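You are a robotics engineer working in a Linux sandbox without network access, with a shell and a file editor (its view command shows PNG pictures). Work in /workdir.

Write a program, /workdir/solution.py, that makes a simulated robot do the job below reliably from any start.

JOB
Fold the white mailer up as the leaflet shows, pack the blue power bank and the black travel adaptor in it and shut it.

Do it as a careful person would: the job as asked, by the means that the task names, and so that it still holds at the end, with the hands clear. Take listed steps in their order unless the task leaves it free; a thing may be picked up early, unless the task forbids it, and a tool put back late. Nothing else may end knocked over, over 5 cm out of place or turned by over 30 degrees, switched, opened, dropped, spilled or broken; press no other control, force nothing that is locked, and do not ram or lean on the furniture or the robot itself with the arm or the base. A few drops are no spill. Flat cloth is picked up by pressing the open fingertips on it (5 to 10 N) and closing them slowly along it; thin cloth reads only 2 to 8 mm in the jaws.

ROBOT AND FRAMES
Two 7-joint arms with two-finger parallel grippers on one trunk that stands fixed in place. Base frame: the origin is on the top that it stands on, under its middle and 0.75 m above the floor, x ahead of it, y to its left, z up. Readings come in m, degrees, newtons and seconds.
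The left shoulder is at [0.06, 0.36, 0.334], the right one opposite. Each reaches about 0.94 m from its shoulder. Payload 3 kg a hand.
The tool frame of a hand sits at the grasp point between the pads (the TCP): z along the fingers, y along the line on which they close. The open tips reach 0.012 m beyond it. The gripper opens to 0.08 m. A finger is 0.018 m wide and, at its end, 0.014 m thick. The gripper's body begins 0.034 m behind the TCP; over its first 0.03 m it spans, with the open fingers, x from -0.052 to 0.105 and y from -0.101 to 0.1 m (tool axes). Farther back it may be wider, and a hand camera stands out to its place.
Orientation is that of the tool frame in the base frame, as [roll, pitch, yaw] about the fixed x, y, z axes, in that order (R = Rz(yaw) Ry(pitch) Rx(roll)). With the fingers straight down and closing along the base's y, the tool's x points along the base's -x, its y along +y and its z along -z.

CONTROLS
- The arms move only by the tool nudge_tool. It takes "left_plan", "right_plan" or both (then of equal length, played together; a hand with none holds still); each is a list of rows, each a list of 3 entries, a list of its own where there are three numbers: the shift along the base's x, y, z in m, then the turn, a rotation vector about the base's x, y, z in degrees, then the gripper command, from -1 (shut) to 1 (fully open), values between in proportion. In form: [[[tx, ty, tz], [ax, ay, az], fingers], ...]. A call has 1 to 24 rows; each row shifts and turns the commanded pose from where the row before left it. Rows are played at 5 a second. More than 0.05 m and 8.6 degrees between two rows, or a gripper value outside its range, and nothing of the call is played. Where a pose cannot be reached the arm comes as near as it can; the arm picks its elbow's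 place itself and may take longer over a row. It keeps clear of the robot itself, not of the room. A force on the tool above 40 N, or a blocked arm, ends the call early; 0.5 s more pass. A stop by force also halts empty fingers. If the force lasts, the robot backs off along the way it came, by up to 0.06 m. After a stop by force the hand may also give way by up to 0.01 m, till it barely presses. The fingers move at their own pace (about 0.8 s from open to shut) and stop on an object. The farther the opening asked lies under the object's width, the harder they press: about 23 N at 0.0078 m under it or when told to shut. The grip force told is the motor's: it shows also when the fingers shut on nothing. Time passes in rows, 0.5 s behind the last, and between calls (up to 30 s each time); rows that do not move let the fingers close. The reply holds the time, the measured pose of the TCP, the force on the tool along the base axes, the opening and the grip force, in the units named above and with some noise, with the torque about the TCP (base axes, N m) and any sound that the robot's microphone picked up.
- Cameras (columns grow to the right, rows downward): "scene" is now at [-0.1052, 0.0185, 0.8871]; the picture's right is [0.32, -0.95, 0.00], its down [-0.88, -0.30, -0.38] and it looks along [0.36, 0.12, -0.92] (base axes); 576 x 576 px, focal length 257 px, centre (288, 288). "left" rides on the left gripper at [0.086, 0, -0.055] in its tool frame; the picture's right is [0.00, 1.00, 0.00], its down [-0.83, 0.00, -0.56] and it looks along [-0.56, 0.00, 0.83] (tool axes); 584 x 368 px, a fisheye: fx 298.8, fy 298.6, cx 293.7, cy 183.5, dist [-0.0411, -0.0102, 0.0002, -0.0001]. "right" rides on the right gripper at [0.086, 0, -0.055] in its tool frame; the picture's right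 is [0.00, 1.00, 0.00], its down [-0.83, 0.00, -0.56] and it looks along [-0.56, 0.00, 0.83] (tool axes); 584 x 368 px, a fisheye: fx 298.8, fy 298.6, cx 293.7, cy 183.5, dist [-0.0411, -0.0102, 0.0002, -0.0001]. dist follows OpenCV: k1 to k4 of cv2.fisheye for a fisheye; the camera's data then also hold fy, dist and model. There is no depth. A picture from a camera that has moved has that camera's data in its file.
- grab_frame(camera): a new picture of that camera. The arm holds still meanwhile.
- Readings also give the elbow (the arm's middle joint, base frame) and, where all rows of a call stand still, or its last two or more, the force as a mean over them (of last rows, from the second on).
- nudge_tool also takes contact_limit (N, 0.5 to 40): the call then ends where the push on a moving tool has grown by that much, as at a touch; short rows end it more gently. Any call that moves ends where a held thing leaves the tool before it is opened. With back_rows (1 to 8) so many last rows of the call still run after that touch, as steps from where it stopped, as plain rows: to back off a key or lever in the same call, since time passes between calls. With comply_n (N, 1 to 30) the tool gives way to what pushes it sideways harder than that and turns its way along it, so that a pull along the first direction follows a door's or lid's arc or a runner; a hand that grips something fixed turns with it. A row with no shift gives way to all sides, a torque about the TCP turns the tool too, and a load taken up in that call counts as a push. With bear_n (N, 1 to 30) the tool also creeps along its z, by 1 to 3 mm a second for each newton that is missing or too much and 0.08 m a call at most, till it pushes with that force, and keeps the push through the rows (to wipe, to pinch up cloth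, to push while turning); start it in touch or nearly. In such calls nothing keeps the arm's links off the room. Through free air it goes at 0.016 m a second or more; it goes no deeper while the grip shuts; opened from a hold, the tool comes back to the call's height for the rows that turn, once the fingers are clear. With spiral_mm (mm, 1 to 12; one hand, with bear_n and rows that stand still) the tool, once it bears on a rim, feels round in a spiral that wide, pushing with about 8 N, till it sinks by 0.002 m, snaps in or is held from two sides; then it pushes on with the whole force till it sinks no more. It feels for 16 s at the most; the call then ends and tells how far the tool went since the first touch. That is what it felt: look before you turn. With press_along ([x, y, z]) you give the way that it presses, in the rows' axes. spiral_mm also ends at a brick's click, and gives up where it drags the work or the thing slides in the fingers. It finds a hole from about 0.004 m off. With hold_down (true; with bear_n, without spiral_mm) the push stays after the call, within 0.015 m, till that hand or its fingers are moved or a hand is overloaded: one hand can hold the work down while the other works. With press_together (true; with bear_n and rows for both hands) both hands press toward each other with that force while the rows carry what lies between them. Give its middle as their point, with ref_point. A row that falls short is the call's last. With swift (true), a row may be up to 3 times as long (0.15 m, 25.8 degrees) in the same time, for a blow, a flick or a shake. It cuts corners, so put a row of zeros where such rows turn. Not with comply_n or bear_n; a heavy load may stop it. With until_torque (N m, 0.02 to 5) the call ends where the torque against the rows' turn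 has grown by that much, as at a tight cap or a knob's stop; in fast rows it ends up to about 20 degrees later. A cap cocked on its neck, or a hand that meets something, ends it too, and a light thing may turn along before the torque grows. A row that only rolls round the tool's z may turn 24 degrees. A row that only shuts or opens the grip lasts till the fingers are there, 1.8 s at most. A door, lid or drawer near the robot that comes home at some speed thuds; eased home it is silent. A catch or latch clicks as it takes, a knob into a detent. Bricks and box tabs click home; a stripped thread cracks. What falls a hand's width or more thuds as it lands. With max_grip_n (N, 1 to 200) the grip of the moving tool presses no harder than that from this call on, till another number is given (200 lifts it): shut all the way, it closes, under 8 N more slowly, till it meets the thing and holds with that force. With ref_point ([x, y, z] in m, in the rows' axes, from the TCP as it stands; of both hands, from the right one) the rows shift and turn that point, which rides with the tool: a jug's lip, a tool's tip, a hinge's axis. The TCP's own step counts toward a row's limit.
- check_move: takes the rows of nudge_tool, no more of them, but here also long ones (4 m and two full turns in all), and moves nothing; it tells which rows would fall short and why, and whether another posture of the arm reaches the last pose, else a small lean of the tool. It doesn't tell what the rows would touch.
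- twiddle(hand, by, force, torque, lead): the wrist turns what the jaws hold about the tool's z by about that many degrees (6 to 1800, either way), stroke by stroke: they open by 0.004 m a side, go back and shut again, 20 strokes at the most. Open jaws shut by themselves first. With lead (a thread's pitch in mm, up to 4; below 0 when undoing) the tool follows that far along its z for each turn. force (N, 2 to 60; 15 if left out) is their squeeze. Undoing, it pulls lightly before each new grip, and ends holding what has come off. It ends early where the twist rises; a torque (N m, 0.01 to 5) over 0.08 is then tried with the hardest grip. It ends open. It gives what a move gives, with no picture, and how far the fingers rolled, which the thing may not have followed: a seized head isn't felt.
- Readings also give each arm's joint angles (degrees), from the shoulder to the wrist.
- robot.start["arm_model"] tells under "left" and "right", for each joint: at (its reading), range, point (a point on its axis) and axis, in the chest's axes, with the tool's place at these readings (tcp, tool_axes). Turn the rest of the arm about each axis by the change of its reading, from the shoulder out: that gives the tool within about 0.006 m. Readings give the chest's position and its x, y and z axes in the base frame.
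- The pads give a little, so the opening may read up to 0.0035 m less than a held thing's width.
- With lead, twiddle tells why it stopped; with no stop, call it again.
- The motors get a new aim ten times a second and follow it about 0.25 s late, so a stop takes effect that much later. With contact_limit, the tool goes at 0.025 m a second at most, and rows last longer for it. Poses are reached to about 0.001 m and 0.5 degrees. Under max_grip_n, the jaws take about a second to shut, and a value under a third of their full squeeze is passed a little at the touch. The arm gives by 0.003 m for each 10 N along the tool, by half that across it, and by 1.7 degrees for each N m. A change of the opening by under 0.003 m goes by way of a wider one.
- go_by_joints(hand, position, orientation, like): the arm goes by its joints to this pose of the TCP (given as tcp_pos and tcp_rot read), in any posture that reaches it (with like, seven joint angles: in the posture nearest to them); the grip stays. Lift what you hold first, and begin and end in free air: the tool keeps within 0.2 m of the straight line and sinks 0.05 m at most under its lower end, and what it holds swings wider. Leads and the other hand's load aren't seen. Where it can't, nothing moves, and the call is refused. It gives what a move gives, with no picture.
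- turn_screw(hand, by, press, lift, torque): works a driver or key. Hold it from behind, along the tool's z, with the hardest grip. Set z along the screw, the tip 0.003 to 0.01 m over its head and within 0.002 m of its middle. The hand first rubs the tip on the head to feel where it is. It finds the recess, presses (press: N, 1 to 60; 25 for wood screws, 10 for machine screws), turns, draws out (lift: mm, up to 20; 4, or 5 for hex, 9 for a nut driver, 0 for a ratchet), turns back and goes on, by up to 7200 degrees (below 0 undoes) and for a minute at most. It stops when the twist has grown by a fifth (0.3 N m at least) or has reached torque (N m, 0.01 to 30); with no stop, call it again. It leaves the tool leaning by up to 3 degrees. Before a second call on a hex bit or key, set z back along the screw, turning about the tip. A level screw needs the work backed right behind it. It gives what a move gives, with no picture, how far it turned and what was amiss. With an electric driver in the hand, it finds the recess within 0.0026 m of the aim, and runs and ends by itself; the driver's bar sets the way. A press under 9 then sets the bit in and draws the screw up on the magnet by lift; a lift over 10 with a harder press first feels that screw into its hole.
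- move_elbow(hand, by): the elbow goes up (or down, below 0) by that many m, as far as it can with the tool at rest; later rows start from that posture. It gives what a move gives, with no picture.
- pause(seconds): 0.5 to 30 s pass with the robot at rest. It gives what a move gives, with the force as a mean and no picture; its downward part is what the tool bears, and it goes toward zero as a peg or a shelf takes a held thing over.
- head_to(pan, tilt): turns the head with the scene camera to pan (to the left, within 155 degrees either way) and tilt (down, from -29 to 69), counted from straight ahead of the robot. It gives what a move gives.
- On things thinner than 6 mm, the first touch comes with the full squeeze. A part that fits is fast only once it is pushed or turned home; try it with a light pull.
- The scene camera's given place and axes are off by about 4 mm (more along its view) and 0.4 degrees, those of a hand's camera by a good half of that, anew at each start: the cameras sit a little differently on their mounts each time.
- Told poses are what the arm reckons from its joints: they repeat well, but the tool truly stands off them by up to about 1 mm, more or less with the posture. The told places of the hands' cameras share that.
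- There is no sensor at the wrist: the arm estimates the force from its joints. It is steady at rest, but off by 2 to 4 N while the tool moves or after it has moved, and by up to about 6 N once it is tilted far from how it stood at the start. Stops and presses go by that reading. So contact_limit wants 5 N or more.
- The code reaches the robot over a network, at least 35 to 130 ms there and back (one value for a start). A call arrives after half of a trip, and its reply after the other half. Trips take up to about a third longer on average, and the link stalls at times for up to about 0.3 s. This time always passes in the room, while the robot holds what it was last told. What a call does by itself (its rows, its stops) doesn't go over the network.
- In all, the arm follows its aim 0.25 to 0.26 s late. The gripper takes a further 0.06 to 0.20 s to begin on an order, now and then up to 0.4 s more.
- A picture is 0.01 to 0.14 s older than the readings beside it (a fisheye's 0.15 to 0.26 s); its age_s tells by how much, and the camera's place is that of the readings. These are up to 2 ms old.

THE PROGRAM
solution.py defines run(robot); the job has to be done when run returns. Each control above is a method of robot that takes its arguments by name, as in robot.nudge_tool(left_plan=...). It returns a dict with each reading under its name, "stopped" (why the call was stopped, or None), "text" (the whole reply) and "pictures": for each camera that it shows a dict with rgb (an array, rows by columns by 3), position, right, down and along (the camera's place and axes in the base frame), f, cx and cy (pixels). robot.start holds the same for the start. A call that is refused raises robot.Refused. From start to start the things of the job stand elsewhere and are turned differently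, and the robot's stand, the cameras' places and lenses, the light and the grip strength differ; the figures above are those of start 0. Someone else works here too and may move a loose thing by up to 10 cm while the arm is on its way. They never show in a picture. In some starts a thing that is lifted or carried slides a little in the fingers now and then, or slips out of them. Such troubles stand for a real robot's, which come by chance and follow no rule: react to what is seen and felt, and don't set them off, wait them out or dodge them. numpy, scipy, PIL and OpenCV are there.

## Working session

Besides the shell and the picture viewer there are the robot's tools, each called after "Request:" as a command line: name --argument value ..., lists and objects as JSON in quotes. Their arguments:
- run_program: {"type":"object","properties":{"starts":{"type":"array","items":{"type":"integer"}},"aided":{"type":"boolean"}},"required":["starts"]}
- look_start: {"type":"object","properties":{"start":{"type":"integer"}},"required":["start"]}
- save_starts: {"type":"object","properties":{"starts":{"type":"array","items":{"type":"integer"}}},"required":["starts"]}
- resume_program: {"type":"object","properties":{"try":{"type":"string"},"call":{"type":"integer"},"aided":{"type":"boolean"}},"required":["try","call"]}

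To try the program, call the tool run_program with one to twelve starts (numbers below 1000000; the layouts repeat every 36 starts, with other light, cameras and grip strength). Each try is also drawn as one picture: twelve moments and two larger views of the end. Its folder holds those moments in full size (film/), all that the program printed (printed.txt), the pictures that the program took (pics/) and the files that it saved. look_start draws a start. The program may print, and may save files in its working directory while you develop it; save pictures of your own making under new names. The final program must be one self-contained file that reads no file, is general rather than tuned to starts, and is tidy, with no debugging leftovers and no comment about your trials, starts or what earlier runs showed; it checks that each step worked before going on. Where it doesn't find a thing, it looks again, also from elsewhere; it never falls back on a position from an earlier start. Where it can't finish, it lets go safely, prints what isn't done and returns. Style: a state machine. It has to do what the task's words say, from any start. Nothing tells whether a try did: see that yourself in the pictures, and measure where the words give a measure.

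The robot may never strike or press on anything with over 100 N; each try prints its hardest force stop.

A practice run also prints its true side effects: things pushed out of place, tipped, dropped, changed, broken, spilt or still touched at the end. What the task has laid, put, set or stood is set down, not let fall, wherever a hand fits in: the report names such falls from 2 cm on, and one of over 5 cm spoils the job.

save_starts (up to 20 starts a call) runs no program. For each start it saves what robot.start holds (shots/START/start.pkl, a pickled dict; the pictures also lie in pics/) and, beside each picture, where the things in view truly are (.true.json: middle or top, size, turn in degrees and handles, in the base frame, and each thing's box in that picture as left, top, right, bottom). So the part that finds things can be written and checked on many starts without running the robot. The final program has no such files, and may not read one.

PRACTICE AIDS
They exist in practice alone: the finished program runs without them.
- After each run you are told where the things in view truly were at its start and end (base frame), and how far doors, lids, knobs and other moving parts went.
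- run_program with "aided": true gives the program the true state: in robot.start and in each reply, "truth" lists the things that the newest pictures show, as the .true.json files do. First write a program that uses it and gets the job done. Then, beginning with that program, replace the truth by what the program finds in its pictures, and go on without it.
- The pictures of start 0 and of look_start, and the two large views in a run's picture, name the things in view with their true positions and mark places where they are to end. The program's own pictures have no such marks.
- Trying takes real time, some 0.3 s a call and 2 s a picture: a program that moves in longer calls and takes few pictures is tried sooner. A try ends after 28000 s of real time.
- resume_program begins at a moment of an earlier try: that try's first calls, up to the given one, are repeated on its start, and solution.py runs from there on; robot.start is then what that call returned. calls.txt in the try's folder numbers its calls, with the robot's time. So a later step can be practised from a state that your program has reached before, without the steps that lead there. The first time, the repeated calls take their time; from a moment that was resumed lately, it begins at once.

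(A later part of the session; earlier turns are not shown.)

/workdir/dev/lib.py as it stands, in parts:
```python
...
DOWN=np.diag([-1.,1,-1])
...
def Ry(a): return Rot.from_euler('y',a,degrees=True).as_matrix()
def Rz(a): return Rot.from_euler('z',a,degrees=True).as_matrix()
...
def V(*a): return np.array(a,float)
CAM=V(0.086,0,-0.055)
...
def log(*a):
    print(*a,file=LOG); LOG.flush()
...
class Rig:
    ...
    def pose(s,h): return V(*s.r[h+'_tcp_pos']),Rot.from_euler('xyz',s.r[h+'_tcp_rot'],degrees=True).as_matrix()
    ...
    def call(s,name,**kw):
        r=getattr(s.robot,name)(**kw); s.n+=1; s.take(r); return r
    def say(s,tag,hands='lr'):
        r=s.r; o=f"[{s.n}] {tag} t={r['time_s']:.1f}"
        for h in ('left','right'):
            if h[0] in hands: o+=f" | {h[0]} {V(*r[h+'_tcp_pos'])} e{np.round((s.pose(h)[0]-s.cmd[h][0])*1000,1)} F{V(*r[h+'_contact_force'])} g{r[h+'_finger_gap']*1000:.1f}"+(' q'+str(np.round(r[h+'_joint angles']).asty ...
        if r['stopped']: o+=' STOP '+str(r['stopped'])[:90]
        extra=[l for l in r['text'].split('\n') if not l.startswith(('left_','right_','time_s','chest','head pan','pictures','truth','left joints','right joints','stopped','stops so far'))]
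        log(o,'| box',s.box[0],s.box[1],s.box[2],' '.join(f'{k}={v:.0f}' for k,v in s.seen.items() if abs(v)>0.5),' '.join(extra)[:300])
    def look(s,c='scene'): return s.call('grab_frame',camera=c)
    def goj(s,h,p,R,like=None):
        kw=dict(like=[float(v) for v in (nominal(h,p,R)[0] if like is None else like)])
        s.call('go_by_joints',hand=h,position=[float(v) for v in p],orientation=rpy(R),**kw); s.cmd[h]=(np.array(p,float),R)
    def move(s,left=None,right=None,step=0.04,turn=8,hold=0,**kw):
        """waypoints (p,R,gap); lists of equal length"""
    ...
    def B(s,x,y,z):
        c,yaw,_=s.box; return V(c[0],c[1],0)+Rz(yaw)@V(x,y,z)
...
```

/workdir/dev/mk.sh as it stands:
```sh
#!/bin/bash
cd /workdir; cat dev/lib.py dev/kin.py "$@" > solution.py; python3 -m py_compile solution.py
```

Request:
resume_program --try "009_start5" --call 12 --aided true

```text
start 5: the program ran to its end; ended at 69 s after 20 calls; force stops 1, the hardest at 40 N; side effects: post box is still touched; picture: runs/010_start5/film.png
truly, at the start (base frame, m): white mailer middle [0.212, 0.016, 0.002], turned 59.0 degrees; blue power bank middle [0.206, -0.252, 0.011], turned -46.0 degrees; white mailer inside top [0.208, 0.018, 0.003], turned 59.0 degrees; black travel adaptor middle [0.334, 0.416, 0.013], turned -58.0 degrees; white mailer right inner wall middle [0.32, 0.195, 0.002], turned to 0.0 degrees (shut 90.0, open 0.0); white mailer right wall top middle [0.3, 0.161, 0.002], turned to 0.0 degrees (shut 90.0, open 0.0); white mailer right outer wall middle [0.279, 0.127, 0.002], turned to 0.0 degrees (shut 90.0, open 0.0); white mailer right front ear middle [0.355, 0.067, 0.002], turned to -0.0 degrees (shut 90.0, open 0.0)
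truly, at the end (base frame, m): white mailer middle [0.206, 0.022, 0.002], turned 55.0 degrees; blue power bank middle [0.206, -0.252, 0.011], turned -46.0 degrees; white mailer inside top [0.202, 0.024, 0.003], turned 55.0 degrees; black travel adaptor middle [0.334, 0.416, 0.013], turned -58.0 degrees; white mailer right outer wall middle [0.281, 0.128, 0.002], turned to 0.2 degrees (shut 90.0, open 0.0); white mailer left front ear middle [0.213, -0.128, 0.016], turned to -0.0 degrees (shut 90.0, open 0.0); white mailer front wall middle [0.282, -0.033, 0.017], turned to 24.8 degrees (shut 90.0, open 0.0); white mailer right front ear middle [0.35, 0.064, 0.016], turned to 0.0 degrees (shut 90.0, open 0.0); white mailer right wall top middle [0.304, 0.16, 0.002], turned to 0.0 degrees (shut 90.0, open 0.0); white mailer right back ear middle [0.195, 0.174, 0.002], turned to 1.3 degrees (shut 90.0, open 0.0); white mailer back wall middle [0.126, 0.079, 0.002], turned to 0.0 degrees (shut 90.0, open 0.0); white mailer left outer wall middle [0.13, -0.084, 0.002], turned to 0.0 degrees (shut 90.0, open 0.0); white mailer right inner wall middle [0.327, 0.192, 0.002], turned to 0.0 degrees (shut 90.0, open 0.0); white mailer left wall top middle [0.107, -0.116, 0.002], turned to -0.0 degrees (shut 90.0, open 0.0); white mailer left inner wall middle [0.084, -0.148, 0.002], turned to -0.0 degrees (shut 90.0, open 0.0); white mailer left back ear middle [0.059, -0.018, 0.002], turned to 0.0 degrees (shut 90.0, open 0.0)
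truly, parts that move: white mailer right inner wall turns from 90 (shut) to 0 (open) degrees: 0 at the start, 0 to 0 on the way, 0 at the end; white mailer right wall top turns from 90 (shut) to 0 (open) degrees: 0 at the start, 0 to 0 on the way, 0 at the end; white mailer right outer wall turns from 90 (shut) to 0 (open) degrees: 0 at the start, 0 to 0.9 on the way, 0.2 at the end; white mailer right front ear turns from 90 (shut) to 0 (open) degrees: -0 at the start, -0 to -0 on the way, 0 at the end; white mailer right back ear turns from 90 (shut) to 0 (open) degrees: 0 at the start, 0 to 1.3 on the way, 1.3 at the end; white mailer front wall turns from 90 (shut) to 0 (open) degrees: 0 at the start, 0 to 54.1 on the way, 24.8 at the end; white mailer back wall turns from 90 (shut) to 0 (open) degrees: -0 at the start, -0 to 0.1 on the way, 0 at the end; white mailer right lid wing turns from 90 (shut) to 0 (open) degrees: 0 at the start, 0 to 1.2 on the way, 1.2 at the end
```

```bash
cd /workdir; d=$(ls -d runs/* | tail -1); cat $d/log.txt | cut -c1-400; ls $d/pics/*.png
```

```text
(array([0.211, 0.016, 0.002]), 58.0, 0) {'ro': 0.0, 'lfe': -0.0, 'F': 21.4, 'rfe': 0.0, 'rt': -0.0, 'rbe': 0.0, 'B': 0.0, 'lo': 0.1, 'ri': -0.0, 'lt': -0.0, 'li': -0.0, 'rw': 0.0}
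[1] re t=23.4 | r [ 0.2989 -0.1153  0.0282] e[ 0.   0.2 -0.2] F[ 1.5 -1.7  2.5] g0.0 | box [0.211 0.016 0.002] 58.0 0 F=21 
[2] arc 30 t=24.8 | r [ 0.2941 -0.1129  0.0387] e[ 0.5 -0.6  0.1] F[4.1 0.3 1.6] g0.0 | box [0.211 0.016 0.002] 58.0 0 F=30 
[3] arc 45 t=26.2 | r [ 0.2847 -0.107   0.0534] e[ 0.6 -0.7 -0.3] F[ 4.5 -2.4  0.8] g0.0 | box [0.211 0.016 0.002] 58.0 0 F=45 
[4] arc 60 t=27.5 | r [ 0.2723 -0.1021  0.0631] e[ 0.7 -3.6 -2.1] F[ 6.6 -7.1 -2.1] g0.0 | box [0.209 0.016 0.003] 57.0 1 ro=1 F=54 rbe=1 
[6] release t=28.7 | r [ 0.276  -0.1038  0.062 ] e[0. 0. 0.] F[ 2.3 -2.5  0. ] g0.0 STOP stopped in row 3 (left hand): the force on the tool passed its limit at 40 N (the readings | box [0.207 0.019 0.003] 56.0 1 ro=1 F=46 rbe=1 
[7] arc 90 t=31.5 | r [ 0.2423 -0.0799  0.0757] e[0.  0.3 0.8] F[ 1.5 -0.3  2.2] g0.0 | box [0.206 0.022 0.002] 55.0 0 F=25 rbe=1 
[8] release t=34.0 | r [ 0.301  -0.1165  0.0281] e[0.1 0.3 0.9] F[ 1.9 -0.8  0. ] g0.0 | box [0.206 0.022 0.002] 55.0 0 F=25 rbe=1 rw=1 
[9] wait t=39.6 | r [ 0.301  -0.1165  0.0281] e[0.1 0.3 0.9] F[1.9 0.1 0. ] g0.0 | box [0.206 0.022 0.002] 55.0 0 F=25 rbe=1 rw=1 
[10] arc 110 t=42.6 | r [ 0.2243 -0.0689  0.0735] e[0.1 0.  0.8] F[-0.7  0.2  2.5] g0.0 | box [0.206 0.022 0.002] 55.0 0 F=25 rbe=1 
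[11] release t=45.3 | r [ 0.2962 -0.1137  0.0393] e[-0.4  0.4  0.7] F[ 1.7 -0.5  2. ] g0.0 | box [0.206 0.022 0.002] 55.0 0 F=25 rbe=1 rw=1 
[12] arc 130 t=48.5 | r [ 0.208  -0.0588  0.0634] e[-0.2  0.1  1. ] F[ 1.5 -0.9  0.7] g0.0 | box [0.206 0.022 0.002] 55.0 0 F=25 rbe=1 
[13] release t=51.3 | r [ 0.283  -0.1058  0.0585] e[-0.2 -0.   0.6] F[ 1.2 -0.2  2. ] g0.0 | box [0.206 0.022 0.002] 55.0 0 F=25 rbe=1 rw=1 
[14] wait t=56.8 | r [ 0.2829 -0.1058  0.0585] e[-0.3 -0.   0.6] F[ 1.4 -0.6  2.3] g0.0 | box [0.206 0.022 0.002] 55.0 0 F=25 rbe=1 rw=1 
[15] arc 150 t=60.0 | r [ 0.1962 -0.0512  0.0469] e[0.1 0.1 0.7] F[ 2.1 -2.7  2.2] g0.0 | box [0.206 0.022 0.002] 55.0 0 F=25 rbe=1 
[16] release t=62.8 | r [ 0.2646 -0.0942  0.0706] e[-0.3  0.1  0.1] F[ 0.4 -0.2  2. ] g0.0 | box [0.206 0.022 0.002] 55.0 0 F=25 rbe=1 
[17] arc 170 t=65.9 | r [ 0.1899 -0.0465  0.0267] e[0.5 0.7 0.6] F[-0.6 -0.3 -0.4] g0.0 | box [0.206 0.022 0.002] 55.0 0 F=25 rbe=1 
[18] release t=68.7 | r [ 0.2435 -0.0808  0.0753] e[-0.5  0.5  0.4] F[ 1.1 -0.7  0. ] g0.0 | box [0.206 0.022 0.002] 55.0 0 F=25 rbe=1 
runs/010_start5/pics/022_right.png
runs/010_start5/pics/044_right.png
runs/010_start5/pics/045_scene.png
```

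```bash
cd /workdir; cat > dev/e6.py <<'EOF'
TIP=0.0124
def run(robot):
    g=Rig(robot); log(g.box,g.ang)
    X=0.03
    B0=g.box
    def P(y,z):
        return V(B0[0][0],B0[0][1],0)+Rz(B0[1])@V(X,y,z)
    L=0.0725; W=0.0145
    def arc(a,bias=0):
        s,c=np.sin(np.radians(a)),np.cos(np.radians(a))
        if a<=90: return (P(-0.0615-L*c-W+bias-0.0015*s,TIP+L*s-0.010),None,None)
        return (P(-0.0615-0.062*c-W-0.0015*s,TIP+0.0015+0.062*s-0.0015*c),None,None)
    g.move(left=[(g.B(0.06,0,0.04),None,None),(g.B(0.2,0,0.03),None,None)]); g.move(left=(g.B(0.2,0,TIP+0.003-0.008),None,None),step=0.005,hold=1); g.say('hold','lq')
    g.move(right=[(P(-0.16,0.07),None,None),arc(21,-0.008),arc(21,0)],step=0.02,hold=1); g.say('re','r')
    a0=21
    for a in (30,45):
        g.move(right=[arc(b,0.001) for b in np.linspace(a0,a,4)[1:]],hold=1); g.say('arc %d'%a,'r'); a0=a
        if g.ang['F']<a*0.6: return
    for top in (65,90,90,110,130,150,170):
        g.move(right=[arc(b) for b in np.arange(top,a0-1,-10)[::-1]],hold=2); g.say('arc %d'%top,'r')
        if top==90 and a0>30: g.call('pause',seconds=10); g.say('held','r')
        if g.ang['F']<top*0.7: return
        a0=max(20,top*0.4)
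        g.move(right=[arc(b,-0.002) for b in np.arange(top,a0-1,-8)],hold=2); g.say('release','r')
        if top in (130,): g.call('pause',seconds=5); g.say('wait','r')
EOF
dev/mk.sh dev/e6.py
```

```text
(no output)
```

Request:
resume_program --try "009_start5" --call 12 --aided true

```text
start 5: the program ran to its end; ended at 32 s after 6 calls; force stops 1, the hardest at 48 N; side effects: post box front is still touched; post box left back ear is still touched; post box right inner is still touched; picture: runs/011_start5/film.png
truly, at the start (base frame, m): white mailer middle [0.212, 0.016, 0.002], turned 59.0 degrees; blue power bank middle [0.206, -0.252, 0.011], turned -46.0 degrees; white mailer inside top [0.208, 0.018, 0.003], turned 59.0 degrees; black travel adaptor middle [0.334, 0.416, 0.013], turned -58.0 degrees; white mailer right inner wall middle [0.32, 0.195, 0.002], turned to 0.0 degrees (shut 90.0, open 0.0); white mailer right wall top middle [0.3, 0.161, 0.002], turned to 0.0 degrees (shut 90.0, open 0.0); white mailer right outer wall middle [0.279, 0.127, 0.002], turned to 0.0 degrees (shut 90.0, open 0.0); white mailer right front ear middle [0.355, 0.067, 0.002], turned to -0.0 degrees (shut 90.0, open 0.0)
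truly, at the end (base frame, m): white mailer middle [0.192, 0.034, 0.016], turned 53.0 degrees; blue power bank middle [0.206, -0.252, 0.011], turned -46.0 degrees; white mailer inside top [0.189, 0.037, 0.018], turned 53.0 degrees; black travel adaptor middle [0.334, 0.416, 0.013], turned -58.0 degrees; white mailer right inner wall middle [0.318, 0.2, 0.002], turned to 2.5 degrees (shut 90.0, open 0.0); white mailer right wall top middle [0.294, 0.169, 0.002], turned to 2.3 degrees (shut 90.0, open 0.0); white mailer front wall middle [0.264, -0.018, 0.04], turned to 41.5 degrees (shut 90.0, open 0.0); white mailer right outer wall middle [0.27, 0.137, 0.005], turned to 0.5 degrees (shut 90.0, open 0.0); white mailer right front ear middle [0.334, 0.076, 0.029], turned to 0.0 degrees (shut 90.0, open 0.0); white mailer right back ear middle [0.186, 0.186, 0.006], turned to 1.1 degrees (shut 90.0, open 0.0); white mailer left front ear middle [0.192, -0.111, 0.051], turned to -0.0 degrees (shut 90.0, open 0.0); white mailer left outer wall middle [0.113, -0.069, 0.028], turned to -0.4 degrees (shut 90.0, open 0.0); white mailer right lid wing middle [0.103, 0.238, 0.005], turned to 1.4 degrees (shut 90.0, open 0.0); white mailer back wall middle [0.114, 0.093, 0.016], turned to -0.9 degrees (shut 90.0, open 0.0); white mailer left wall top middle [0.089, -0.101, 0.032], turned to -0.0 degrees (shut 90.0, open 0.0); white mailer left inner wall middle [0.066, -0.132, 0.035], turned to -0.0 degrees (shut 90.0, open 0.0)
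truly, parts that move: white mailer right inner wall turns from 90 (shut) to 0 (open) degrees: 0 at the start, 0 to 2.5 on the way, 2.5 at the end; white mailer right wall top turns from 90 (shut) to 0 (open) degrees: 0 at the start, -0.8 to 2.3 on the way, 2.3 at the end; white mailer right outer wall turns from 90 (shut) to 0 (open) degrees: 0 at the start, 0 to 0.5 on the way, 0.5 at the end; white mailer right front ear turns from 90 (shut) to 0 (open) degrees: -0 at the start, -0 to -0 on the way, 0 at the end; white mailer left front ear turns from 90 (shut) to 0 (open) degrees: -0 at the start, -0 to -0 on the way, -0 at the end; white mailer front wall turns from 90 (shut) to 0 (open) degrees: 21.4 at the start, 21.4 to 41.5 on the way, 41.5 at the end; white mailer right back ear turns from 90 (shut) to 0 (open) degrees: 0 at the start, 0 to 1.1 on the way, 1.1 at the end; white mailer back wall turns from 90 (shut) to 0 (open) degrees: 0 at the start, -0.9 to 0 on the way, -0.9 at the end
```

```bash
cd /workdir; d=$(ls -d runs/* | tail -1); cat $d/log.txt | cut -c1-400; ls $d/pics/*.png
```

```text
(array([0.211, 0.016, 0.002]), 58.0, 0) {'ro': 0.0, 'lfe': -0.0, 'F': 21.4, 'rfe': 0.0, 'rt': -0.0, 'rbe': 0.0, 'B': 0.0, 'lo': 0.1, 'ri': -0.0, 'lt': -0.0, 'li': -0.0, 'rw': 0.0}
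[2] hold t=24.5 | l [0.3165 0.1853 0.0154] e[0. 0. 0.] F[-0.4 -0.3 -0.6] g80.0 q[35,17,-7,167,-25,-4,-68] STOP stopped in row 6 (left hand): the force on the tool passed its limit at 48 N (the readings | box [0.211 0.016 0.002] 58.0 0 ri=1 rt=-1 F=21 
[3] re t=27.3 | r [ 0.3491 -0.035   0.0282] e[-0.1 -0.  -0.2] F[0.5 0.3 1.9] g0.0 | box [0.211 0.016 0.002] 58.0 0 F=21 
[4] arc 30 t=28.6 | r [ 0.3444 -0.0326  0.0382] e[ 0.  -0.6 -0.4] F[ 2.9 -2.   1.3] g0.0 | box [0.21  0.016 0.002] 58.0 0 F=28 
[5] arc 45 t=30.0 | r [ 0.3353 -0.027   0.0532] e[ 0.4 -1.  -0.5] F[ 2.6 -0.6  1. ] g0.0 | box [0.209 0.017 0.002] 58.0 0 F=42 
[6] arc 65 t=31.6 | r [ 0.3186 -0.0166  0.0676] e[ 0.1 -0.8 -0.5] F[ 2.2 -2.3  1.1] g0.0 | box [0.192 0.034 0.016] 53.0 5 ri=2 rt=2 F=42 rbe=1 rw=1 B=-1 lbe=-1 ls: cannot access 'runs/011_start5/pics/*.png': No such file or directory
```

```bash
cd /workdir; sed -i 's/g.move(left=(g.B(0.2,0,TIP+0.003-0.008),None,None),step=0.005,hold=1)/g.move(left=(g.B(0.2,0,0.018),None,None),step=0.005); g.move(left=(g.B(0.2,0,TIP+0.003-0.007),None,None),step=0.0015,hold=1)/' dev/e6.py; dev/mk.sh dev/e6.py
```

```text
(no output)
```

Request:
resume_program --try "009_start5" --call 12 --aided true

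```text
start 5: the program ran to its end; ended at 82 s after 22 calls; force stops 3, the hardest at 50 N; side effects: post box front is still touched; post box right inner is still touched; picture: runs/012_start5/film.png
truly, at the start (base frame, m): white mailer middle [0.212, 0.016, 0.002], turned 59.0 degrees; blue power bank middle [0.206, -0.252, 0.011], turned -46.0 degrees; white mailer inside top [0.208, 0.018, 0.003], turned 59.0 degrees; black travel adaptor middle [0.334, 0.416, 0.013], turned -58.0 degrees; white mailer right inner wall middle [0.32, 0.195, 0.002], turned to 0.0 degrees (shut 90.0, open 0.0); white mailer right wall top middle [0.3, 0.161, 0.002], turned to 0.0 degrees (shut 90.0, open 0.0); white mailer right outer wall middle [0.279, 0.127, 0.002], turned to 0.0 degrees (shut 90.0, open 0.0); white mailer right front ear middle [0.355, 0.067, 0.002], turned to -0.0 degrees (shut 90.0, open 0.0)
truly, at the end (base frame, m): white mailer middle [0.2, 0.026, 0.002], turned 58.0 degrees; blue power bank middle [0.206, -0.252, 0.011], turned -46.0 degrees; white mailer inside top [0.196, 0.028, 0.003], turned 58.0 degrees; black travel adaptor middle [0.334, 0.416, 0.013], turned -58.0 degrees; white mailer right inner wall middle [0.31, 0.204, 0.002], turned to 0.2 degrees (shut 90.0, open 0.0); white mailer right wall top middle [0.289, 0.171, 0.002], turned to -0.3 degrees (shut 90.0, open 0.0); white mailer front wall middle [0.228, 0.008, 0.025], turned to 140.6 degrees (shut 90.0, open 0.0); white mailer right outer wall middle [0.268, 0.137, 0.002], turned to 0.0 degrees (shut 90.0, open 0.0); white mailer right front ear middle [0.293, 0.106, 0.027], turned to -9.5 degrees (shut 90.0, open 0.0); white mailer right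 back ear middle [0.179, 0.177, 0.002], turned to 0.4 degrees (shut 90.0, open 0.0); white mailer back wall middle [0.116, 0.077, 0.002], turned to 0.0 degrees (shut 90.0, open 0.0); white mailer left front ear middle [0.17, -0.093, 0.027], turned to -9.5 degrees (shut 90.0, open 0.0); white mailer left outer wall middle [0.132, -0.085, 0.002], turned to 0.0 degrees (shut 90.0, open 0.0); white mailer left back ear middle [0.056, -0.023, 0.002], turned to 0.2 degrees (shut 90.0, open 0.0); white mailer left wall top middle [0.111, -0.119, 0.002], turned to 0.0 degrees (shut 90.0, open 0.0); white mailer right lid wing middle [0.092, 0.221, 0.002], turned to 0.3 degrees (shut 90.0, open 0.0)
truly, parts that move: white mailer right inner wall turns from 90 (shut) to 0 (open) degrees: 0 at the start, 0 to 0.7 on the way, 0.2 at the end; white mailer right wall top turns from 90 (shut) to 0 (open) degrees: 0 at the start, -0.7 to 0 on the way, -0.3 at the end; white mailer right outer wall turns from 90 (shut) to 0 (open) degrees: 0 at the start, -0.5 to 0 on the way, 0 at the end; white mailer right front ear turns from 90 (shut) to 0 (open) degrees: -0 at the start, -9.5 to -0 on the way, -9.5 at the end; white mailer left front ear turns from 90 (shut) to 0 (open) degrees: -0 at the start, -9.5 to -0 on the way, -9.5 at the end; white mailer front wall turns from 90 (shut) to 0 (open) degrees: 21.4 at the start, 21.4 to 141.8 on the way, 140.6 at the end; white mailer right back ear turns from 90 (shut) to 0 (open) degrees: 0 at the start, 0 to 0.4 on the way, 0.4 at the end; white mailer back wall turns from 90 (shut) to 0 (open) degrees: 0 at the start, -0.1 to 0 on the way, 0 at the end
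```

```bash
cd /workdir; d=$(ls -d runs/* | tail -1); cat $d/log.txt | cut -c1-400
```

```text
(array([0.211, 0.016, 0.002]), 58.0, 0) {'ro': 0.0, 'lfe': -0.0, 'F': 21.4, 'rfe': 0.0, 'rt': -0.0, 'rbe': 0.0, 'B': 0.0, 'lo': 0.1, 'ri': -0.0, 'lt': -0.0, 'li': -0.0, 'rw': 0.0}
[3] hold t=25.8 | l [0.3168 0.1852 0.015 ] e[-0.2 -0.4  6.6] F[-3.3  3.4 22. ] g79.8 q[35,18,-7,167,-25,-4,-68] | box [0.211 0.016 0.002] 58.0 0 F=21 
[4] re t=28.6 | r [ 0.3495 -0.0353  0.0287] e[ 0.3 -0.3  0.3] F[1.9 0.4 0.3] g0.0 | box [0.211 0.016 0.002] 58.0 0 F=21 
[5] arc 30 t=29.9 | r [ 0.3447 -0.0323  0.0384] e[ 0.3 -0.3 -0.2] F[3.9 1.5 1.2] g0.0 | box [0.211 0.016 0.002] 58.0 0 ri=1 F=29 
[6] arc 45 t=31.3 | r [ 0.3352 -0.0268  0.0534] e[ 0.3 -0.8 -0.3] F[ 4.6 -0.6  2.8] g0.0 | box [0.21  0.016 0.002] 58.0 0 ri=1 F=43 
[7] arc 65 t=32.8 | r [ 0.3184 -0.0167  0.0683] e[-0.1 -0.9  0.2] F[ 5.1 -2.8  0.7] g0.0 | box [0.21  0.016 0.002] 58.0 0 ri=1 rt=-1 F=62 
[8] release t=34.8 | r [ 0.3448 -0.0329  0.0414] e[-0.5 -0.4 -0.5] F[0.4 0.  0.8] g0.0 | box [0.21  0.016 0.002] 58.0 0 ri=1 F=29 
[9] arc 90 t=37.2 | r [ 0.2927 -0.      0.0751] e[ 0.1 -0.4  0.2] F[3.  0.2 1.8] g0.0 | box [0.21  0.016 0.002] 58.0 0 ri=1 rt=-1 F=88 
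[10] release t=39.5 | r [ 0.3391 -0.0289  0.051 ] e[-0.5  0.1  0.1] F[0.7 1.3 2.8] g0.0 | box [0.21  0.016 0.002] 58.0 0 ri=1 F=43 
[11] arc 90 t=41.7 | r [ 0.2922 -0.      0.0753] e[-0.4 -0.4  0.4] F[ 2.9 -2.2  2.5] g0.0 | box [0.21  0.016 0.002] 58.0 0 ri=1 rt=-1 F=89 
[12] held t=52.2 | r [ 0.2923 -0.      0.0749] e[-0.3 -0.4  0. ] F[ 2.  -2.5  1.8] g0.0 | box [0.21  0.016 0.002] 58.0 0 ri=1 rt=-1 F=89 
[13] release t=54.8 | r [ 0.3389 -0.0297  0.0509] e[-0.7 -0.7 -0. ] F[ 1.4 -0.6  1.8] g0.0 | box [0.21  0.016 0.002] 58.0 0 ri=1 rt=-1 F=51 
[14] arc 110 t=57.3 | r [0.2742 0.011  0.0726] e[-0.4 -0.7 -0.1] F[1.6 0.2 4.1] g0.0 | box [0.21  0.016 0.002] 58.0 0 ri=1 rt=-1 F=108 
[15] release t=60.1 | r [ 0.3365 -0.028   0.0546] e[-0.2 -0.8  0. ] F[ 2.  -1.7  1.9] g0.0 | box [0.21  0.016 0.002] 58.0 0 ri=1 rt=-1 F=56 
[16] arc 130 t=62.9 | r [0.2581 0.0212 0.0627] e[-0.4 -0.5  0.3] F[ 0.5 -1.3  3.7] g0.0 | box [0.21  0.016 0.002] 58.0 0 ri=1 rt=-1 F=128 
[17] release t=65.8 | r [ 0.3262 -0.0219  0.0638] e[-0.5 -1.  -0.1] F[ 0.3 -0.1 -1. ] g0.0 | box [0.21  0.016 0.002] 58.0 0 ri=1 rt=-1 F=65 
[18] wait t=71.4 | r [ 0.3262 -0.0219  0.0638] e[-0.5 -1.  -0.1] F[ 0.4  0.  -1. ] g0.0 | box [0.21  0.016 0.002] 58.0 0 ri=1 rt=-1 F=65 
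[19] arc 150 t=74.3 | r [0.2482 0.0281 0.051 ] e[ 1.7 -1.1  4.8] F[ 4.5 -8.2 14.7] g0.0 | box [0.209 0.017 0.002] 58.0 0 ri=1 F=142 rfe=-8 lfe=-8 
[20] release t=77.7 | r [ 0.3231 -0.0191  0.0667] e[ 0.1 -0.5  0.3] F[ 1.1 -1.3  0.3] g0.0 | box [0.21  0.017 0.002] 58.0 0 ri=1 rt=-1 F=74 rfe=-1 lfe=-1 
[21] arc 170 t=80.9 | r [0.2477 0.0298 0.0515] e[0. 0. 0.] F[2.4 1.5 7.9] g0.0 STOP stopped in row 12 (right hand): the force on the tool passed its limit at 50 N (the readin | box [0.203 0.022 0.002] 58.0 0 F=139 rfe=-5 lfe=-5 
[22] release t=82.2 | r [0.2438 0.0341 0.0492] e[0. 0. 0.] F[ 1.9 -0.5  6.6] g0.0 STOP stopped in row 2 (right hand): the force on the tool passed its limit at 46 N (the reading | box [0.2   0.026 0.002] 58.0 0 F=141 rfe=-10 lfe=-10 
```

```bash
cd /workdir; python3 - <<'EOF'
s=open('dev/e6.py').read()
i=s.index("    for top in (65")
s=s[:i]+"""    for top,sec in ((130,8),(130,12),(130,25),(130,30)):
        g.move(right=[arc(b) for b in np.arange(top,a0-1,-10)[::-1]],hold=0); g.say('arc %d'%top,'r')
        g.call('pause',seconds=sec); g.say('held %d'%sec,'r')
        a0=62
        g.move(right=[arc(b,-0.002) for b in np.arange(top,a0-1,-14)],hold=1); g.say('release','r')
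    g.call('pause',seconds=15); g.say('wait','r')
"""
s=s.replace("def run(robot):","def run(robot):\n    import time; T0=time.time()")
s=s.replace("g.say('held %d'%sec,'r')","g.say('held %d wall %.0f'%(sec,time.time()-T0),'r')").replace("g.say('arc %d'%top,'r')","g.say('arc %d wall %.0f'%(top,time.time()-T0),'r')")
open('dev/e7.py','w').write(s)
EOF
dev/mk.sh dev/e7.py
```

```text
(no output)
```

Request:
resume_program --try "009_start5" --call 12 --aided true

```text
start 5: the program ran to its end; ended at 139 s after 19 calls; force stops 1, the hardest at 40 N; side effects: post box right inner is still touched; picture: runs/013_start5/film.png
truly, at the start (base frame, m): white mailer middle [0.212, 0.016, 0.002], turned 59.0 degrees; blue power bank middle [0.206, -0.252, 0.011], turned -46.0 degrees; white mailer inside top [0.208, 0.018, 0.003], turned 59.0 degrees; black travel adaptor middle [0.334, 0.416, 0.013], turned -58.0 degrees; white mailer right inner wall middle [0.32, 0.195, 0.002], turned to 0.0 degrees (shut 90.0, open 0.0); white mailer right wall top middle [0.3, 0.161, 0.002], turned to 0.0 degrees (shut 90.0, open 0.0); white mailer right outer wall middle [0.279, 0.127, 0.002], turned to 0.0 degrees (shut 90.0, open 0.0); white mailer right front ear middle [0.355, 0.067, 0.002], turned to -0.0 degrees (shut 90.0, open 0.0)
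truly, at the end (base frame, m): white mailer middle [0.21, 0.016, 0.002], turned 58.0 degrees; blue power bank middle [0.206, -0.252, 0.011], turned -46.0 degrees; white mailer inside top [0.207, 0.018, 0.003], turned 58.0 degrees; black travel adaptor middle [0.334, 0.416, 0.013], turned -58.0 degrees; white mailer right inner wall middle [0.321, 0.194, 0.001], turned to 0.7 degrees (shut 90.0, open 0.0); white mailer right wall top middle [0.3, 0.161, 0.001], turned to -0.6 degrees (shut 90.0, open 0.0); white mailer front wall middle [0.27, -0.021, 0.037], turned to 75.7 degrees (shut 90.0, open 0.0); white mailer right outer wall middle [0.279, 0.127, 0.002], turned to -0.0 degrees (shut 90.0, open 0.0); white mailer right front ear middle [0.332, 0.079, 0.036], turned to 0.0 degrees (shut 90.0, open 0.0); white mailer right back ear middle [0.19, 0.167, 0.002], turned to 0.0 degrees (shut 90.0, open 0.0); white mailer left front ear middle [0.208, -0.121, 0.036], turned to 0.0 degrees (shut 90.0, open 0.0); white mailer left outer wall middle [0.142, -0.094, 0.002], turned to 0.1 degrees (shut 90.0, open 0.0); white mailer back wall middle [0.127, 0.068, 0.002], turned to 0.0 degrees (shut 90.0, open 0.0); white mailer right lid wing middle [0.103, 0.212, 0.002], turned to 0.1 degrees (shut 90.0, open 0.0); white mailer left wall top middle [0.121, -0.128, 0.002], turned to -0.0 degrees (shut 90.0, open 0.0); white mailer left back ear middle [0.066, -0.033, 0.002], turned to 0.1 degrees (shut 90.0, open 0.0)
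truly, parts that move: white mailer right inner wall turns from 90 (shut) to 0 (open) degrees: 0 at the start, 0 to 0.7 on the way, 0.7 at the end; white mailer right wall top turns from 90 (shut) to 0 (open) degrees: 0 at the start, -0.7 to 0 on the way, -0.6 at the end; white mailer right outer wall turns from 90 (shut) to 0 (open) degrees: 0 at the start, -0.2 to 0 on the way, -0 at the end; white mailer right front ear turns from 90 (shut) to 0 (open) degrees: -0 at the start, -0 to -0 on the way, 0 at the end; white mailer left front ear turns from 90 (shut) to 0 (open) degrees: -0 at the start, -0 to -0 on the way, 0 at the end; white mailer front wall turns from 90 (shut) to 0 (open) degrees: 21.4 at the start, 21.4 to 128 on the way, 75.7 at the end; white mailer right back ear turns from 90 (shut) to 0 (open) degrees: 0 at the start, 0 to 0 on the way, 0 at the end; white mailer back wall turns from 90 (shut) to 0 (open) degrees: 0 at the start, 0 to 0 on the way, 0 at the end
```

```bash
cd /workdir; d=$(ls -d runs/* | tail -1); cat $d/log.txt | cut -c1-400
```

```text
(array([0.211, 0.016, 0.002]), 58.0, 0) {'ro': 0.0, 'lfe': -0.0, 'F': 21.4, 'rfe': 0.0, 'rt': -0.0, 'rbe': 0.0, 'B': 0.0, 'lo': 0.1, 'ri': -0.0, 'lt': -0.0, 'li': -0.0, 'rw': 0.0}
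[3] hold t=25.8 | l [0.3168 0.1852 0.015 ] e[-0.2 -0.4  6.6] F[-3.3  3.4 22. ] g79.8 q[35,18,-7,167,-25,-4,-68] | box [0.211 0.016 0.002] 58.0 0 F=21 
[4] re t=28.6 | r [ 0.3495 -0.0353  0.0287] e[ 0.3 -0.3  0.3] F[1.9 0.4 0.3] g0.0 | box [0.211 0.016 0.002] 58.0 0 F=21 
[5] arc 30 t=29.9 | r [ 0.3447 -0.0323  0.0384] e[ 0.3 -0.3 -0.2] F[3.9 1.5 1.2] g0.0 | box [0.211 0.016 0.002] 58.0 0 ri=1 F=29 
[6] arc 45 t=31.3 | r [ 0.3352 -0.0268  0.0534] e[ 0.3 -0.8 -0.3] F[ 4.6 -0.6  2.8] g0.0 | box [0.21  0.016 0.002] 58.0 0 ri=1 F=43 
[7] arc 130 wall 31 t=33.6 | r [0.2587 0.0209 0.0631] e[ 0.2 -0.8  0.7] F[ 4.  -2.6  2.6] g0.0 | box [0.21  0.016 0.002] 58.0 0 ri=1 rt=-1 F=127 
[8] held 8 wall 49 t=42.2 | r [0.2587 0.0209 0.063 ] e[ 0.2 -0.8  0.6] F[ 4.  -1.2  3.1] g0.0 | box [0.21  0.016 0.002] 58.0 0 ri=1 rt=-1 F=127 
[9] release t=44.0 | r [ 0.3113 -0.0111  0.0717] e[ 0.1  0.1 -0.4] F[-1.2 -1.5  0.1] g0.0 | box [0.21  0.016 0.002] 58.0 0 ri=1 rt=-1 F=75 
[10] arc 130 wall 60 t=45.9 | r [0.2585 0.0218 0.0624] e[-0.   0.1  0. ] F[ 3.7 -3.8  2.3] g0.0 | box [0.21  0.016 0.002] 58.0 0 ri=1 rt=-1 F=128 
[11] held 12 wall 84 t=58.5 | r [0.2584 0.0218 0.0624] e[-0.1  0.1  0. ] F[ 3.5 -2.3  2.4] g0.0 | box [0.21  0.016 0.002] 58.0 0 ri=1 rt=-1 F=128 
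[12] release t=60.2 | r [ 0.3116 -0.0111  0.0719] e[ 0.4  0.1 -0.2] F[-0.3 -0.8  0.1] g0.0 | box [0.21  0.016 0.002] 58.0 0 ri=1 rt=-1 F=76 
[13] arc 130 wall 95 t=62.2 | r [0.2589 0.0214 0.0629] e[ 0.4 -0.3  0.5] F[ 3.1 -1.3  3.8] g0.0 | box [0.21  0.016 0.002] 58.0 0 ri=1 rt=-1 F=128 
[14] held 25 wall 146 t=87.8 | r [0.2589 0.0216 0.0624] e[ 0.4 -0.1  0. ] F[ 1.9 -1.5  3.9] g0.0 | box [0.21  0.016 0.002] 58.0 0 ri=1 rt=-1 F=128 
[15] release t=89.5 | r [ 0.3112 -0.0113  0.0721] e[-0.  -0.1  0. ] F[-0.1 -0.6  1.6] g0.0 | box [0.21  0.016 0.002] 58.0 0 ri=1 rt=-1 F=76 
[16] arc 130 wall 157 t=91.5 | r [0.2592 0.0216 0.0628] e[ 0.7 -0.1  0.4] F[ 0.8 -1.9  1.9] g0.0 | box [0.21  0.016 0.002] 58.0 0 ri=1 rt=-1 F=128 
[17] held 30 wall 222 t=122.1 | r [0.2594 0.0216 0.0627] e[ 0.9 -0.1  0.3] F[ 0.3 -2.2  1.9] g0.0 | box [0.21  0.016 0.002] 58.0 0 ri=1 rt=-1 F=128 
[18] release t=123.8 | r [ 0.3119 -0.011   0.0721] e[0.7 0.2 0. ] F[ 0.5 -0.4  2.4] g0.0 | box [0.21  0.016 0.002] 58.0 0 ri=1 rt=-1 F=76 
[19] wait t=139.4 | r [ 0.3118 -0.0109  0.0721] e[0.6 0.3 0. ] F[ 1.  -1.3  2.6] g0.0 | box [0.21  0.016 0.002] 58.0 0 ri=1 rt=-1 F=76 
```

```bash
cd /workdir; cat > dev/e8.py <<'EOF'
def aim(pos,target,up=(0,0,1)):
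    """tool pose that puts the hand camera at pos looking at target; picture's down ~ up"""
    a=np.array(target,float)-pos; a/=np.linalg.norm(a); d=np.array(up,float); d=d-a*(a@d); d/=np.linalg.norm(d); r=np.cross(d,a)
    C=np.array([[0,1,0],[-0.8273,0,-0.5617],[-0.5617,0,0.8273]]).T
    R=np.array([r,d,a]).T@C.T
    return np.array(pos)-R@CAM,R
def run(robot):
    import time; T0=time.time()
    g=Rig(robot); log(g.box,T0)
    def go(h,p,R):
        try: g.goj(h,p,R); g.say('go','lrq'); return True
        except robot.Refused as e: log('refused',e); return False
    if g.box[0][1]>0.1:     # hand shapes
        g.move(left=(None,None,0.08),right=(None,None,0.0))
        go('right',[0.42,-0.12,0.3],DOWN)
        go('left',*aim(V(0.42,0.16,0.35),V(0.42,-0.12,0.35))); g.look('left'); log('R',g.pose('right'))
        go('right',[0.42,-0.12,0.3],Rz(90)@DOWN); g.look('left'); log('R',g.pose('right'))
        go('right',[0.42,0.0,0.33],Rz(180)@DOWN); g.look('left'); log('R',g.pose('right'))
        g.move(right=(None,None,0.08),hold=3)
        go('right',[0.42,0.0,0.33],Rz(90)@DOWN); g.look('left'); log('R',g.pose('right'))
        go('right',[0.42,-0.05,0.3],Rz(45)@DOWN); g.look('left'); log('R',g.pose('right'))
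    else:
        go('left',[0.35,0.55,0.3],DOWN)
        for c,yaw in (((0.2,0.0,0.3),90),((0.27,0.12,0.2),90),((0.27,-0.05,0.2),90),((0.16,0.12,0.2),120)):
            R=Rz(yaw)@Ry(20)@DOWN
            if go('right',V(*c)-R@CAM,R): g.look('right')
        if go('right',*aim(V(0.33,0.0,0.15),V(0,0,0.1))): g.look('right')
        if go('right',*aim(V(0.3,0.15,0.3),V(0,0,0.25))): g.look('right')
        if go('right',*aim(V(0.05,-0.15,0.3),V(0,0,0.15))): g.look('right')
    log(time.time())
EOF
dev/mk.sh dev/e8.py
```

```text
(no output)
```

Request:
run_program --starts '[9,26]' --aided true

```text
start 9: the program ran to its end; ended at 15 s after 13 calls; force stops 0; side effects: none; picture: runs/014_start9/film.png
truly, at the start (base frame, m): white mailer middle [0.078, 0.155, 0.002], turned -91.0 degrees; blue power bank middle [0.261, 0.551, 0.011], turned 72.0 degrees; white mailer inside top [0.082, 0.155, 0.003], turned -91.0 degrees; black travel adaptor middle [0.256, -0.165, 0.013], turned 87.0 degrees; yellow long-sleeved t-shirt middle [0.565, 0.044, 0.024], its own corners (two of the hem, then the upper outer ends) [[0.627, 0.084, 0.009], [0.631, 0.043, 0.006], [0.601, -0.035, 0.008], [0.488, 0.052, 0.006]], the middle of its top edge [0.589, -0.039, 0.006], 18% lying open; red t-shirt middle [0.552, 0.34, 0.023], its own corners (two of the hem, then the upper outer ends) [[0.636, 0.308, 0.007], [0.553, 0.295, 0.026], [0.521, 0.387, 0.006], [0.629, 0.224, 0.006]], the middle of its top edge [0.461, 0.346, 0.008], 25% lying open; laundry tray middle [0.56, 0.19, 0.02], turned -90.0 degrees; white mailer tuck flap middle [0.365, 0.149, 0.002], turned to -0.0 degrees (shut 90.0, open 0.0); mailer leaflet middle [0.591, 0.748, 0.133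], turned -91.0 degrees; white mailer left lid wing middle [0.275, 0.26, 0.002], turned to 0.0 degrees (shut 90.0, open 0.0); white mailer right lid wing middle [0.27, 0.041, 0.002], turned to 0.0 degrees (shut 90.0, open 0.0); white mailer lid middle [0.272, 0.151, 0.002], turned to -0.0 degrees (shut 90.0, open 0.0); white mailer left back ear middle [0.177, 0.271, 0.002], turned to 0.0 degrees (shut 90.0, open 0.0); white mailer left inner wall middle [0.082, 0.364, 0.002], turned to 0.0 degrees (shut 90.0, open 0.0); white mailer right back ear middle [0.171, 0.035, 0.002], turned to 0.0 degrees (shut 90.0, open 0.0)
truly, at the end (base frame, m): white mailer middle [0.078, 0.155, 0.002], turned -91.0 degrees; blue power bank middle [0.261, 0.551, 0.011], turned 72.0 degrees; white mailer inside top [0.082, 0.155, 0.003], turned -91.0 degrees; black travel adaptor middle [0.256, -0.165, 0.013], turned 87.0 degrees; yellow long-sleeved t-shirt middle [0.565, 0.044, 0.024], its own corners (two of the hem, then the upper outer ends) [[0.627, 0.084, 0.009], [0.631, 0.043, 0.006], [0.601, -0.035, 0.008], [0.488, 0.052, 0.006]], the middle of its top edge [0.589, -0.039, 0.006], 18% lying open; white mailer right lid wing middle [0.27, 0.041, 0.002], turned to 0.0 degrees (shut 90.0, open 0.0); white mailer tuck flap middle [0.365, 0.149, 0.002], turned to -0.0 degrees (shut 90.0, open 0.0); white mailer lid middle [0.272, 0.151, 0.002], turned to -0.0 degrees (shut 90.0, open 0.0); white mailer right back ear middle [0.171, 0.035, 0.002], turned to 0.0 degrees (shut 90.0, open 0.0); laundry tray middle [0.56, 0.19, 0.02], turned -90.0 degrees; white mailer back wall middle [0.176, 0.153, 0.002], turned to -0.0 degrees (shut 90.0, open 0.0)
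truly, parts that move: white mailer tuck flap turns from 90 (shut) to 0 (open) degrees: -0 at the start, -0 to -0 on the way, -0 at the end; white mailer left lid wing turns from 90 (shut) to 0 (open) degrees: 0 at the start, 0 to 0 on the way, 0 at the end; white mailer right lid wing turns from 90 (shut) to 0 (open) degrees: 0 at the start, 0 to 0 on the way, 0 at the end; white mailer lid turns from 90 (shut) to 0 (open) degrees: -0 at the start, -0 to -0 on the way, -0 at the end; white mailer left back ear turns from 90 (shut) to 0 (open) degrees: 0 at the start, 0 to 0 on the way, 0 at the end; white mailer left inner wall turns from 90 (shut) to 0 (open) degrees: 0 at the start, 0 to 0 on the way, 0 at the end; white mailer right back ear turns from 90 (shut) to 0 (open) degrees: 0 at the start, 0 to 0 on the way, 0 at the end; white mailer back wall turns from 90 (shut) to 0 (open) degrees: -0 at the start, -0 to -0 on the way, -0 at the end

start 26: the program ran to its end; ended at 15 s after 13 calls; force stops 0; side effects: none; picture: runs/014_start26/film.png
truly, at the start (base frame, m): white mailer middle [0.228, 0.082, 0.002], turned 87.0 degrees; blue power bank middle [0.26, -0.279, 0.011], turned 77.0 degrees; white mailer inside top [0.224, 0.082, 0.003], turned 87.0 degrees; black travel adaptor middle [0.312, 0.379, 0.013], turned 155.0 degrees; white mailer right front ear middle [0.33, 0.195, 0.002], turned to -0.0 degrees (shut 90.0, open 0.0); white mailer right inner wall middle [0.238, 0.291, 0.002], turned to 0.0 degrees (shut 90.0, open 0.0); white mailer right wall top middle [0.236, 0.252, 0.002], turned to 0.0 degrees (shut 90.0, open 0.0); white mailer right outer wall middle [0.234, 0.212, 0.002], turned to 0.0 degrees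 (shut 90.0, open 0.0)
truly, at the end (base frame, m): white mailer middle [0.228, 0.082, 0.002], turned 87.0 degrees; white mailer inside top [0.224, 0.082, 0.003], turned 87.0 degrees; black travel adaptor middle [0.312, 0.379, 0.013], turned 155.0 degrees; white mailer left lid wing middle [0.029, -0.018, 0.002], turned to 0.0 degrees (shut 90.0, open 0.0); white mailer left back ear middle [0.126, -0.031, 0.002], turned to 0.0 degrees (shut 90.0, open 0.0); white mailer lid middle [0.034, 0.091, 0.002], turned to -0.0 degrees (shut 90.0, open 0.0); white mailer tuck flap middle [-0.059, 0.096, 0.002], turned to -0.0 degrees (shut 90.0, open 0.0); white mailer back wall middle [0.13, 0.087, 0.002], turned to -0.0 degrees (shut 90.0, open 0.0); white mailer left wall top middle [0.22, -0.088, 0.002], turned to 0.0 degrees (shut 90.0, open 0.0); white mailer left outer wall middle [0.222, -0.048, 0.002], turned to 0.0 degrees (shut 90.0, open 0.0); white mailer left inner wall middle [0.218, -0.127, 0.002], turned to 0.0 degrees (shut 90.0, open 0.0); red t-shirt middle [-0.252, -0.04, 0.023], its own corners (two of the hem, then the upper outer ends) [[-0.336, -0.008, 0.007], [-0.253, 0.005, 0.026], [-0.221, -0.087, 0.006], [-0.329, 0.076, 0.006]], the middle of its top edge [-0.161, -0.046, 0.008], 25% lying open; white mailer right lid wing middle [0.039, 0.201, 0.002], turned to 0.0 degrees (shut 90.0, open 0.0); white mailer right back ear middle [0.137, 0.204, 0.002], turned to 0.0 degrees (shut 90.0, open 0.0); white mailer left front ear middle [0.319, -0.04, 0.002], turned to -0.0 degrees (shut 90.0, open 0.0); white mailer right inner wall middle [0.238, 0.291, 0.002], turned to 0.0 degrees (shut 90.0, open 0.0)
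truly, parts that move: white mailer right front ear turns from 90 (shut) to 0 (open) degrees: -0 at the start, -0 to -0 on the way, -0 at the end; white mailer right inner wall turns from 90 (shut) to 0 (open) degrees: 0 at the start, 0 to 0 on the way, 0 at the end; white mailer right wall top turns from 90 (shut) to 0 (open) degrees: 0 at the start, 0 to 0 on the way, 0 at the end; white mailer right outer wall turns from 90 (shut) to 0 (open) degrees: 0 at the start, 0 to 0 on the way, 0 at the end; white mailer back wall turns from 90 (shut) to 0 (open) degrees: -0 at the start, -0 to -0 on the way, -0 at the end; white mailer left outer wall turns from 90 (shut) to 0 (open) degrees: 0 at the start, 0 to 0 on the way, 0 at the end; white mailer left back ear turns from 90 (shut) to 0 (open) degrees: 0 at the start, 0 to 0 on the way, 0 at the end; white mailer front wall turns from 90 (shut) to 0 (open) degrees: 0 at the start, 0 to 0 on the way, 0 at the end
```

```bash
cd /workdir; for d in $(ls -d runs/* | tail -2); do echo $d; cat $d/log.txt | grep -v '^ ' | cut -c1-130; ls $d/pics/*.png | tr '\n' ' '; done
```

```text
runs/014_start26
(array([0.228, 0.082, 0.002]), 87.0, 0) 1798054030.1112235
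[1] go t=1.8 | l [0.35   0.5505 0.3001] e[0.  0.5 0.1] F[ 0.3 -0.5  0.4] g80.0 q[-34,-34,1,156,1,58,-34] | r [ 0.6542 -0.0386  0.3
[2] go t=4.0 | l [0.3498 0.5505 0.3001] e[-0.2  0.5  0.1] F[-0.6 -0.6  0. ] g80.0 q[-34,-34,1,156,1,58,-34] | r [0.2002 0.0619 0.2
refused it found no way there; nothing moved
[4] go t=5.3 | l [0.3499 0.5506 0.3001] e[-0.1  0.6  0.1] F[-0.6  0.   0.4] g80.0 q[-34,-34,1,156,1,58,-34] | r [0.2699 0.0115 0.1
refused it found no way there; nothing moved
[6] go t=9.4 | l [0.3498 0.5506 0.3001] e[-0.2  0.6  0.1] F[0.  1.1 1.2] g80.0 q[-34,-34,1,156,1,58,-34] | r [ 0.231  -0.      0.1
[8] go t=11.2 | l [0.3498 0.5507 0.3001] e[-0.2  0.7  0.1] F[-0.2  1.   1. ] g80.0 q[-34,-34,1,156,1,58,-34] | r [0.2114 0.1063 0.
[10] go t=14.8 | l [0.3498 0.5505 0.3001] e[-0.2  0.5  0.1] F[0.8 0.9 0.7] g80.0 q[-34,-34,1,156,1,58,-34] | r [ 0.0197 -0.059   0
1798054053.8832548
runs/014_start26/pics/000_left.png runs/014_start26/pics/000_right.png runs/014_start26/pics/000_scene.png runs/014_start26/pics/003_right.png runs/014_start26/pics/007_right.png runs/014_start26/pics/010_right.png runs/014_start26/pics/013_right.png runs/014_start26/pics/015_right.png runs/014_start9
(array([0.078, 0.155, 0.002]), -91.0, 0) 1798054027.8512459
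[2] go t=3.1 | l [0.4106 0.485  0.2512] e[ 0.1 -0.2 -0.1] F[ 0.5  0.9 -0.8] g79.9 q[-21,-24,2,157,1,48,-20] | r [ 0.4202 -0.1203  
[3] go t=6.1 | l [0.4202 0.0661 0.3903] e[ 0.2 -0.1  0. ] F[ 1.6  1.7 -1.1] g79.9 q[58,-30,-28,149,56,40,-98] | r [ 0.4204 -0.1198
R (array([ 0.4204, -0.1198,  0.3003]), array([[-1.,  0.,  0.],
[5] go t=9.1 | l [0.4202 0.066  0.3903] e[ 0.2 -0.2  0. ] F[ 1.5  1.3 -1.5] g79.9 q[58,-30,-28,149,56,40,-98] | r [ 0.4202 -0.1195
R (array([ 0.4202, -0.1195,  0.3001]), array([[-0.0017, -1.    , -0.0035],
refused it found no way there; nothing moved
R (array([ 0.4202, -0.1195,  0.3001]), array([[-0.0017, -1.    , -0.0035],
[9] go t=12.5 | l [0.4202 0.0663 0.3902] e[ 0.2  0.1 -0.1] F[ 0.4  0.9 -1.9] g79.9 q[58,-30,-28,149,56,40,-98] | r [ 0.4197 -0.000
R (array([ 0.4197, -0.0001,  0.3302]), array([[-0.0035, -1.    , -0.0035],
[11] go t=14.4 | l [0.4202 0.0659 0.3903] e[ 0.2 -0.3  0. ] F[ 0.3  2.6 -2.1] g79.9 q[58,-30,-28,149,56,40,-98] | r [ 0.4201 -0.05
R (array([ 0.4201, -0.0502,  0.2993]), array([[-0.7083, -0.7059,  0.0012],
1798054049.1205387
runs/014_start9/pics/000_left.png runs/014_start9/pics/000_right.png runs/014_start9/pics/000_scene.png runs/014_start9/pics/005_left.png runs/014_start9/pics/007_left.png runs/014_start9/pics/009_left.png runs/014_start9/pics/013_left.png runs/014_start9/pics/015_left.png 
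```

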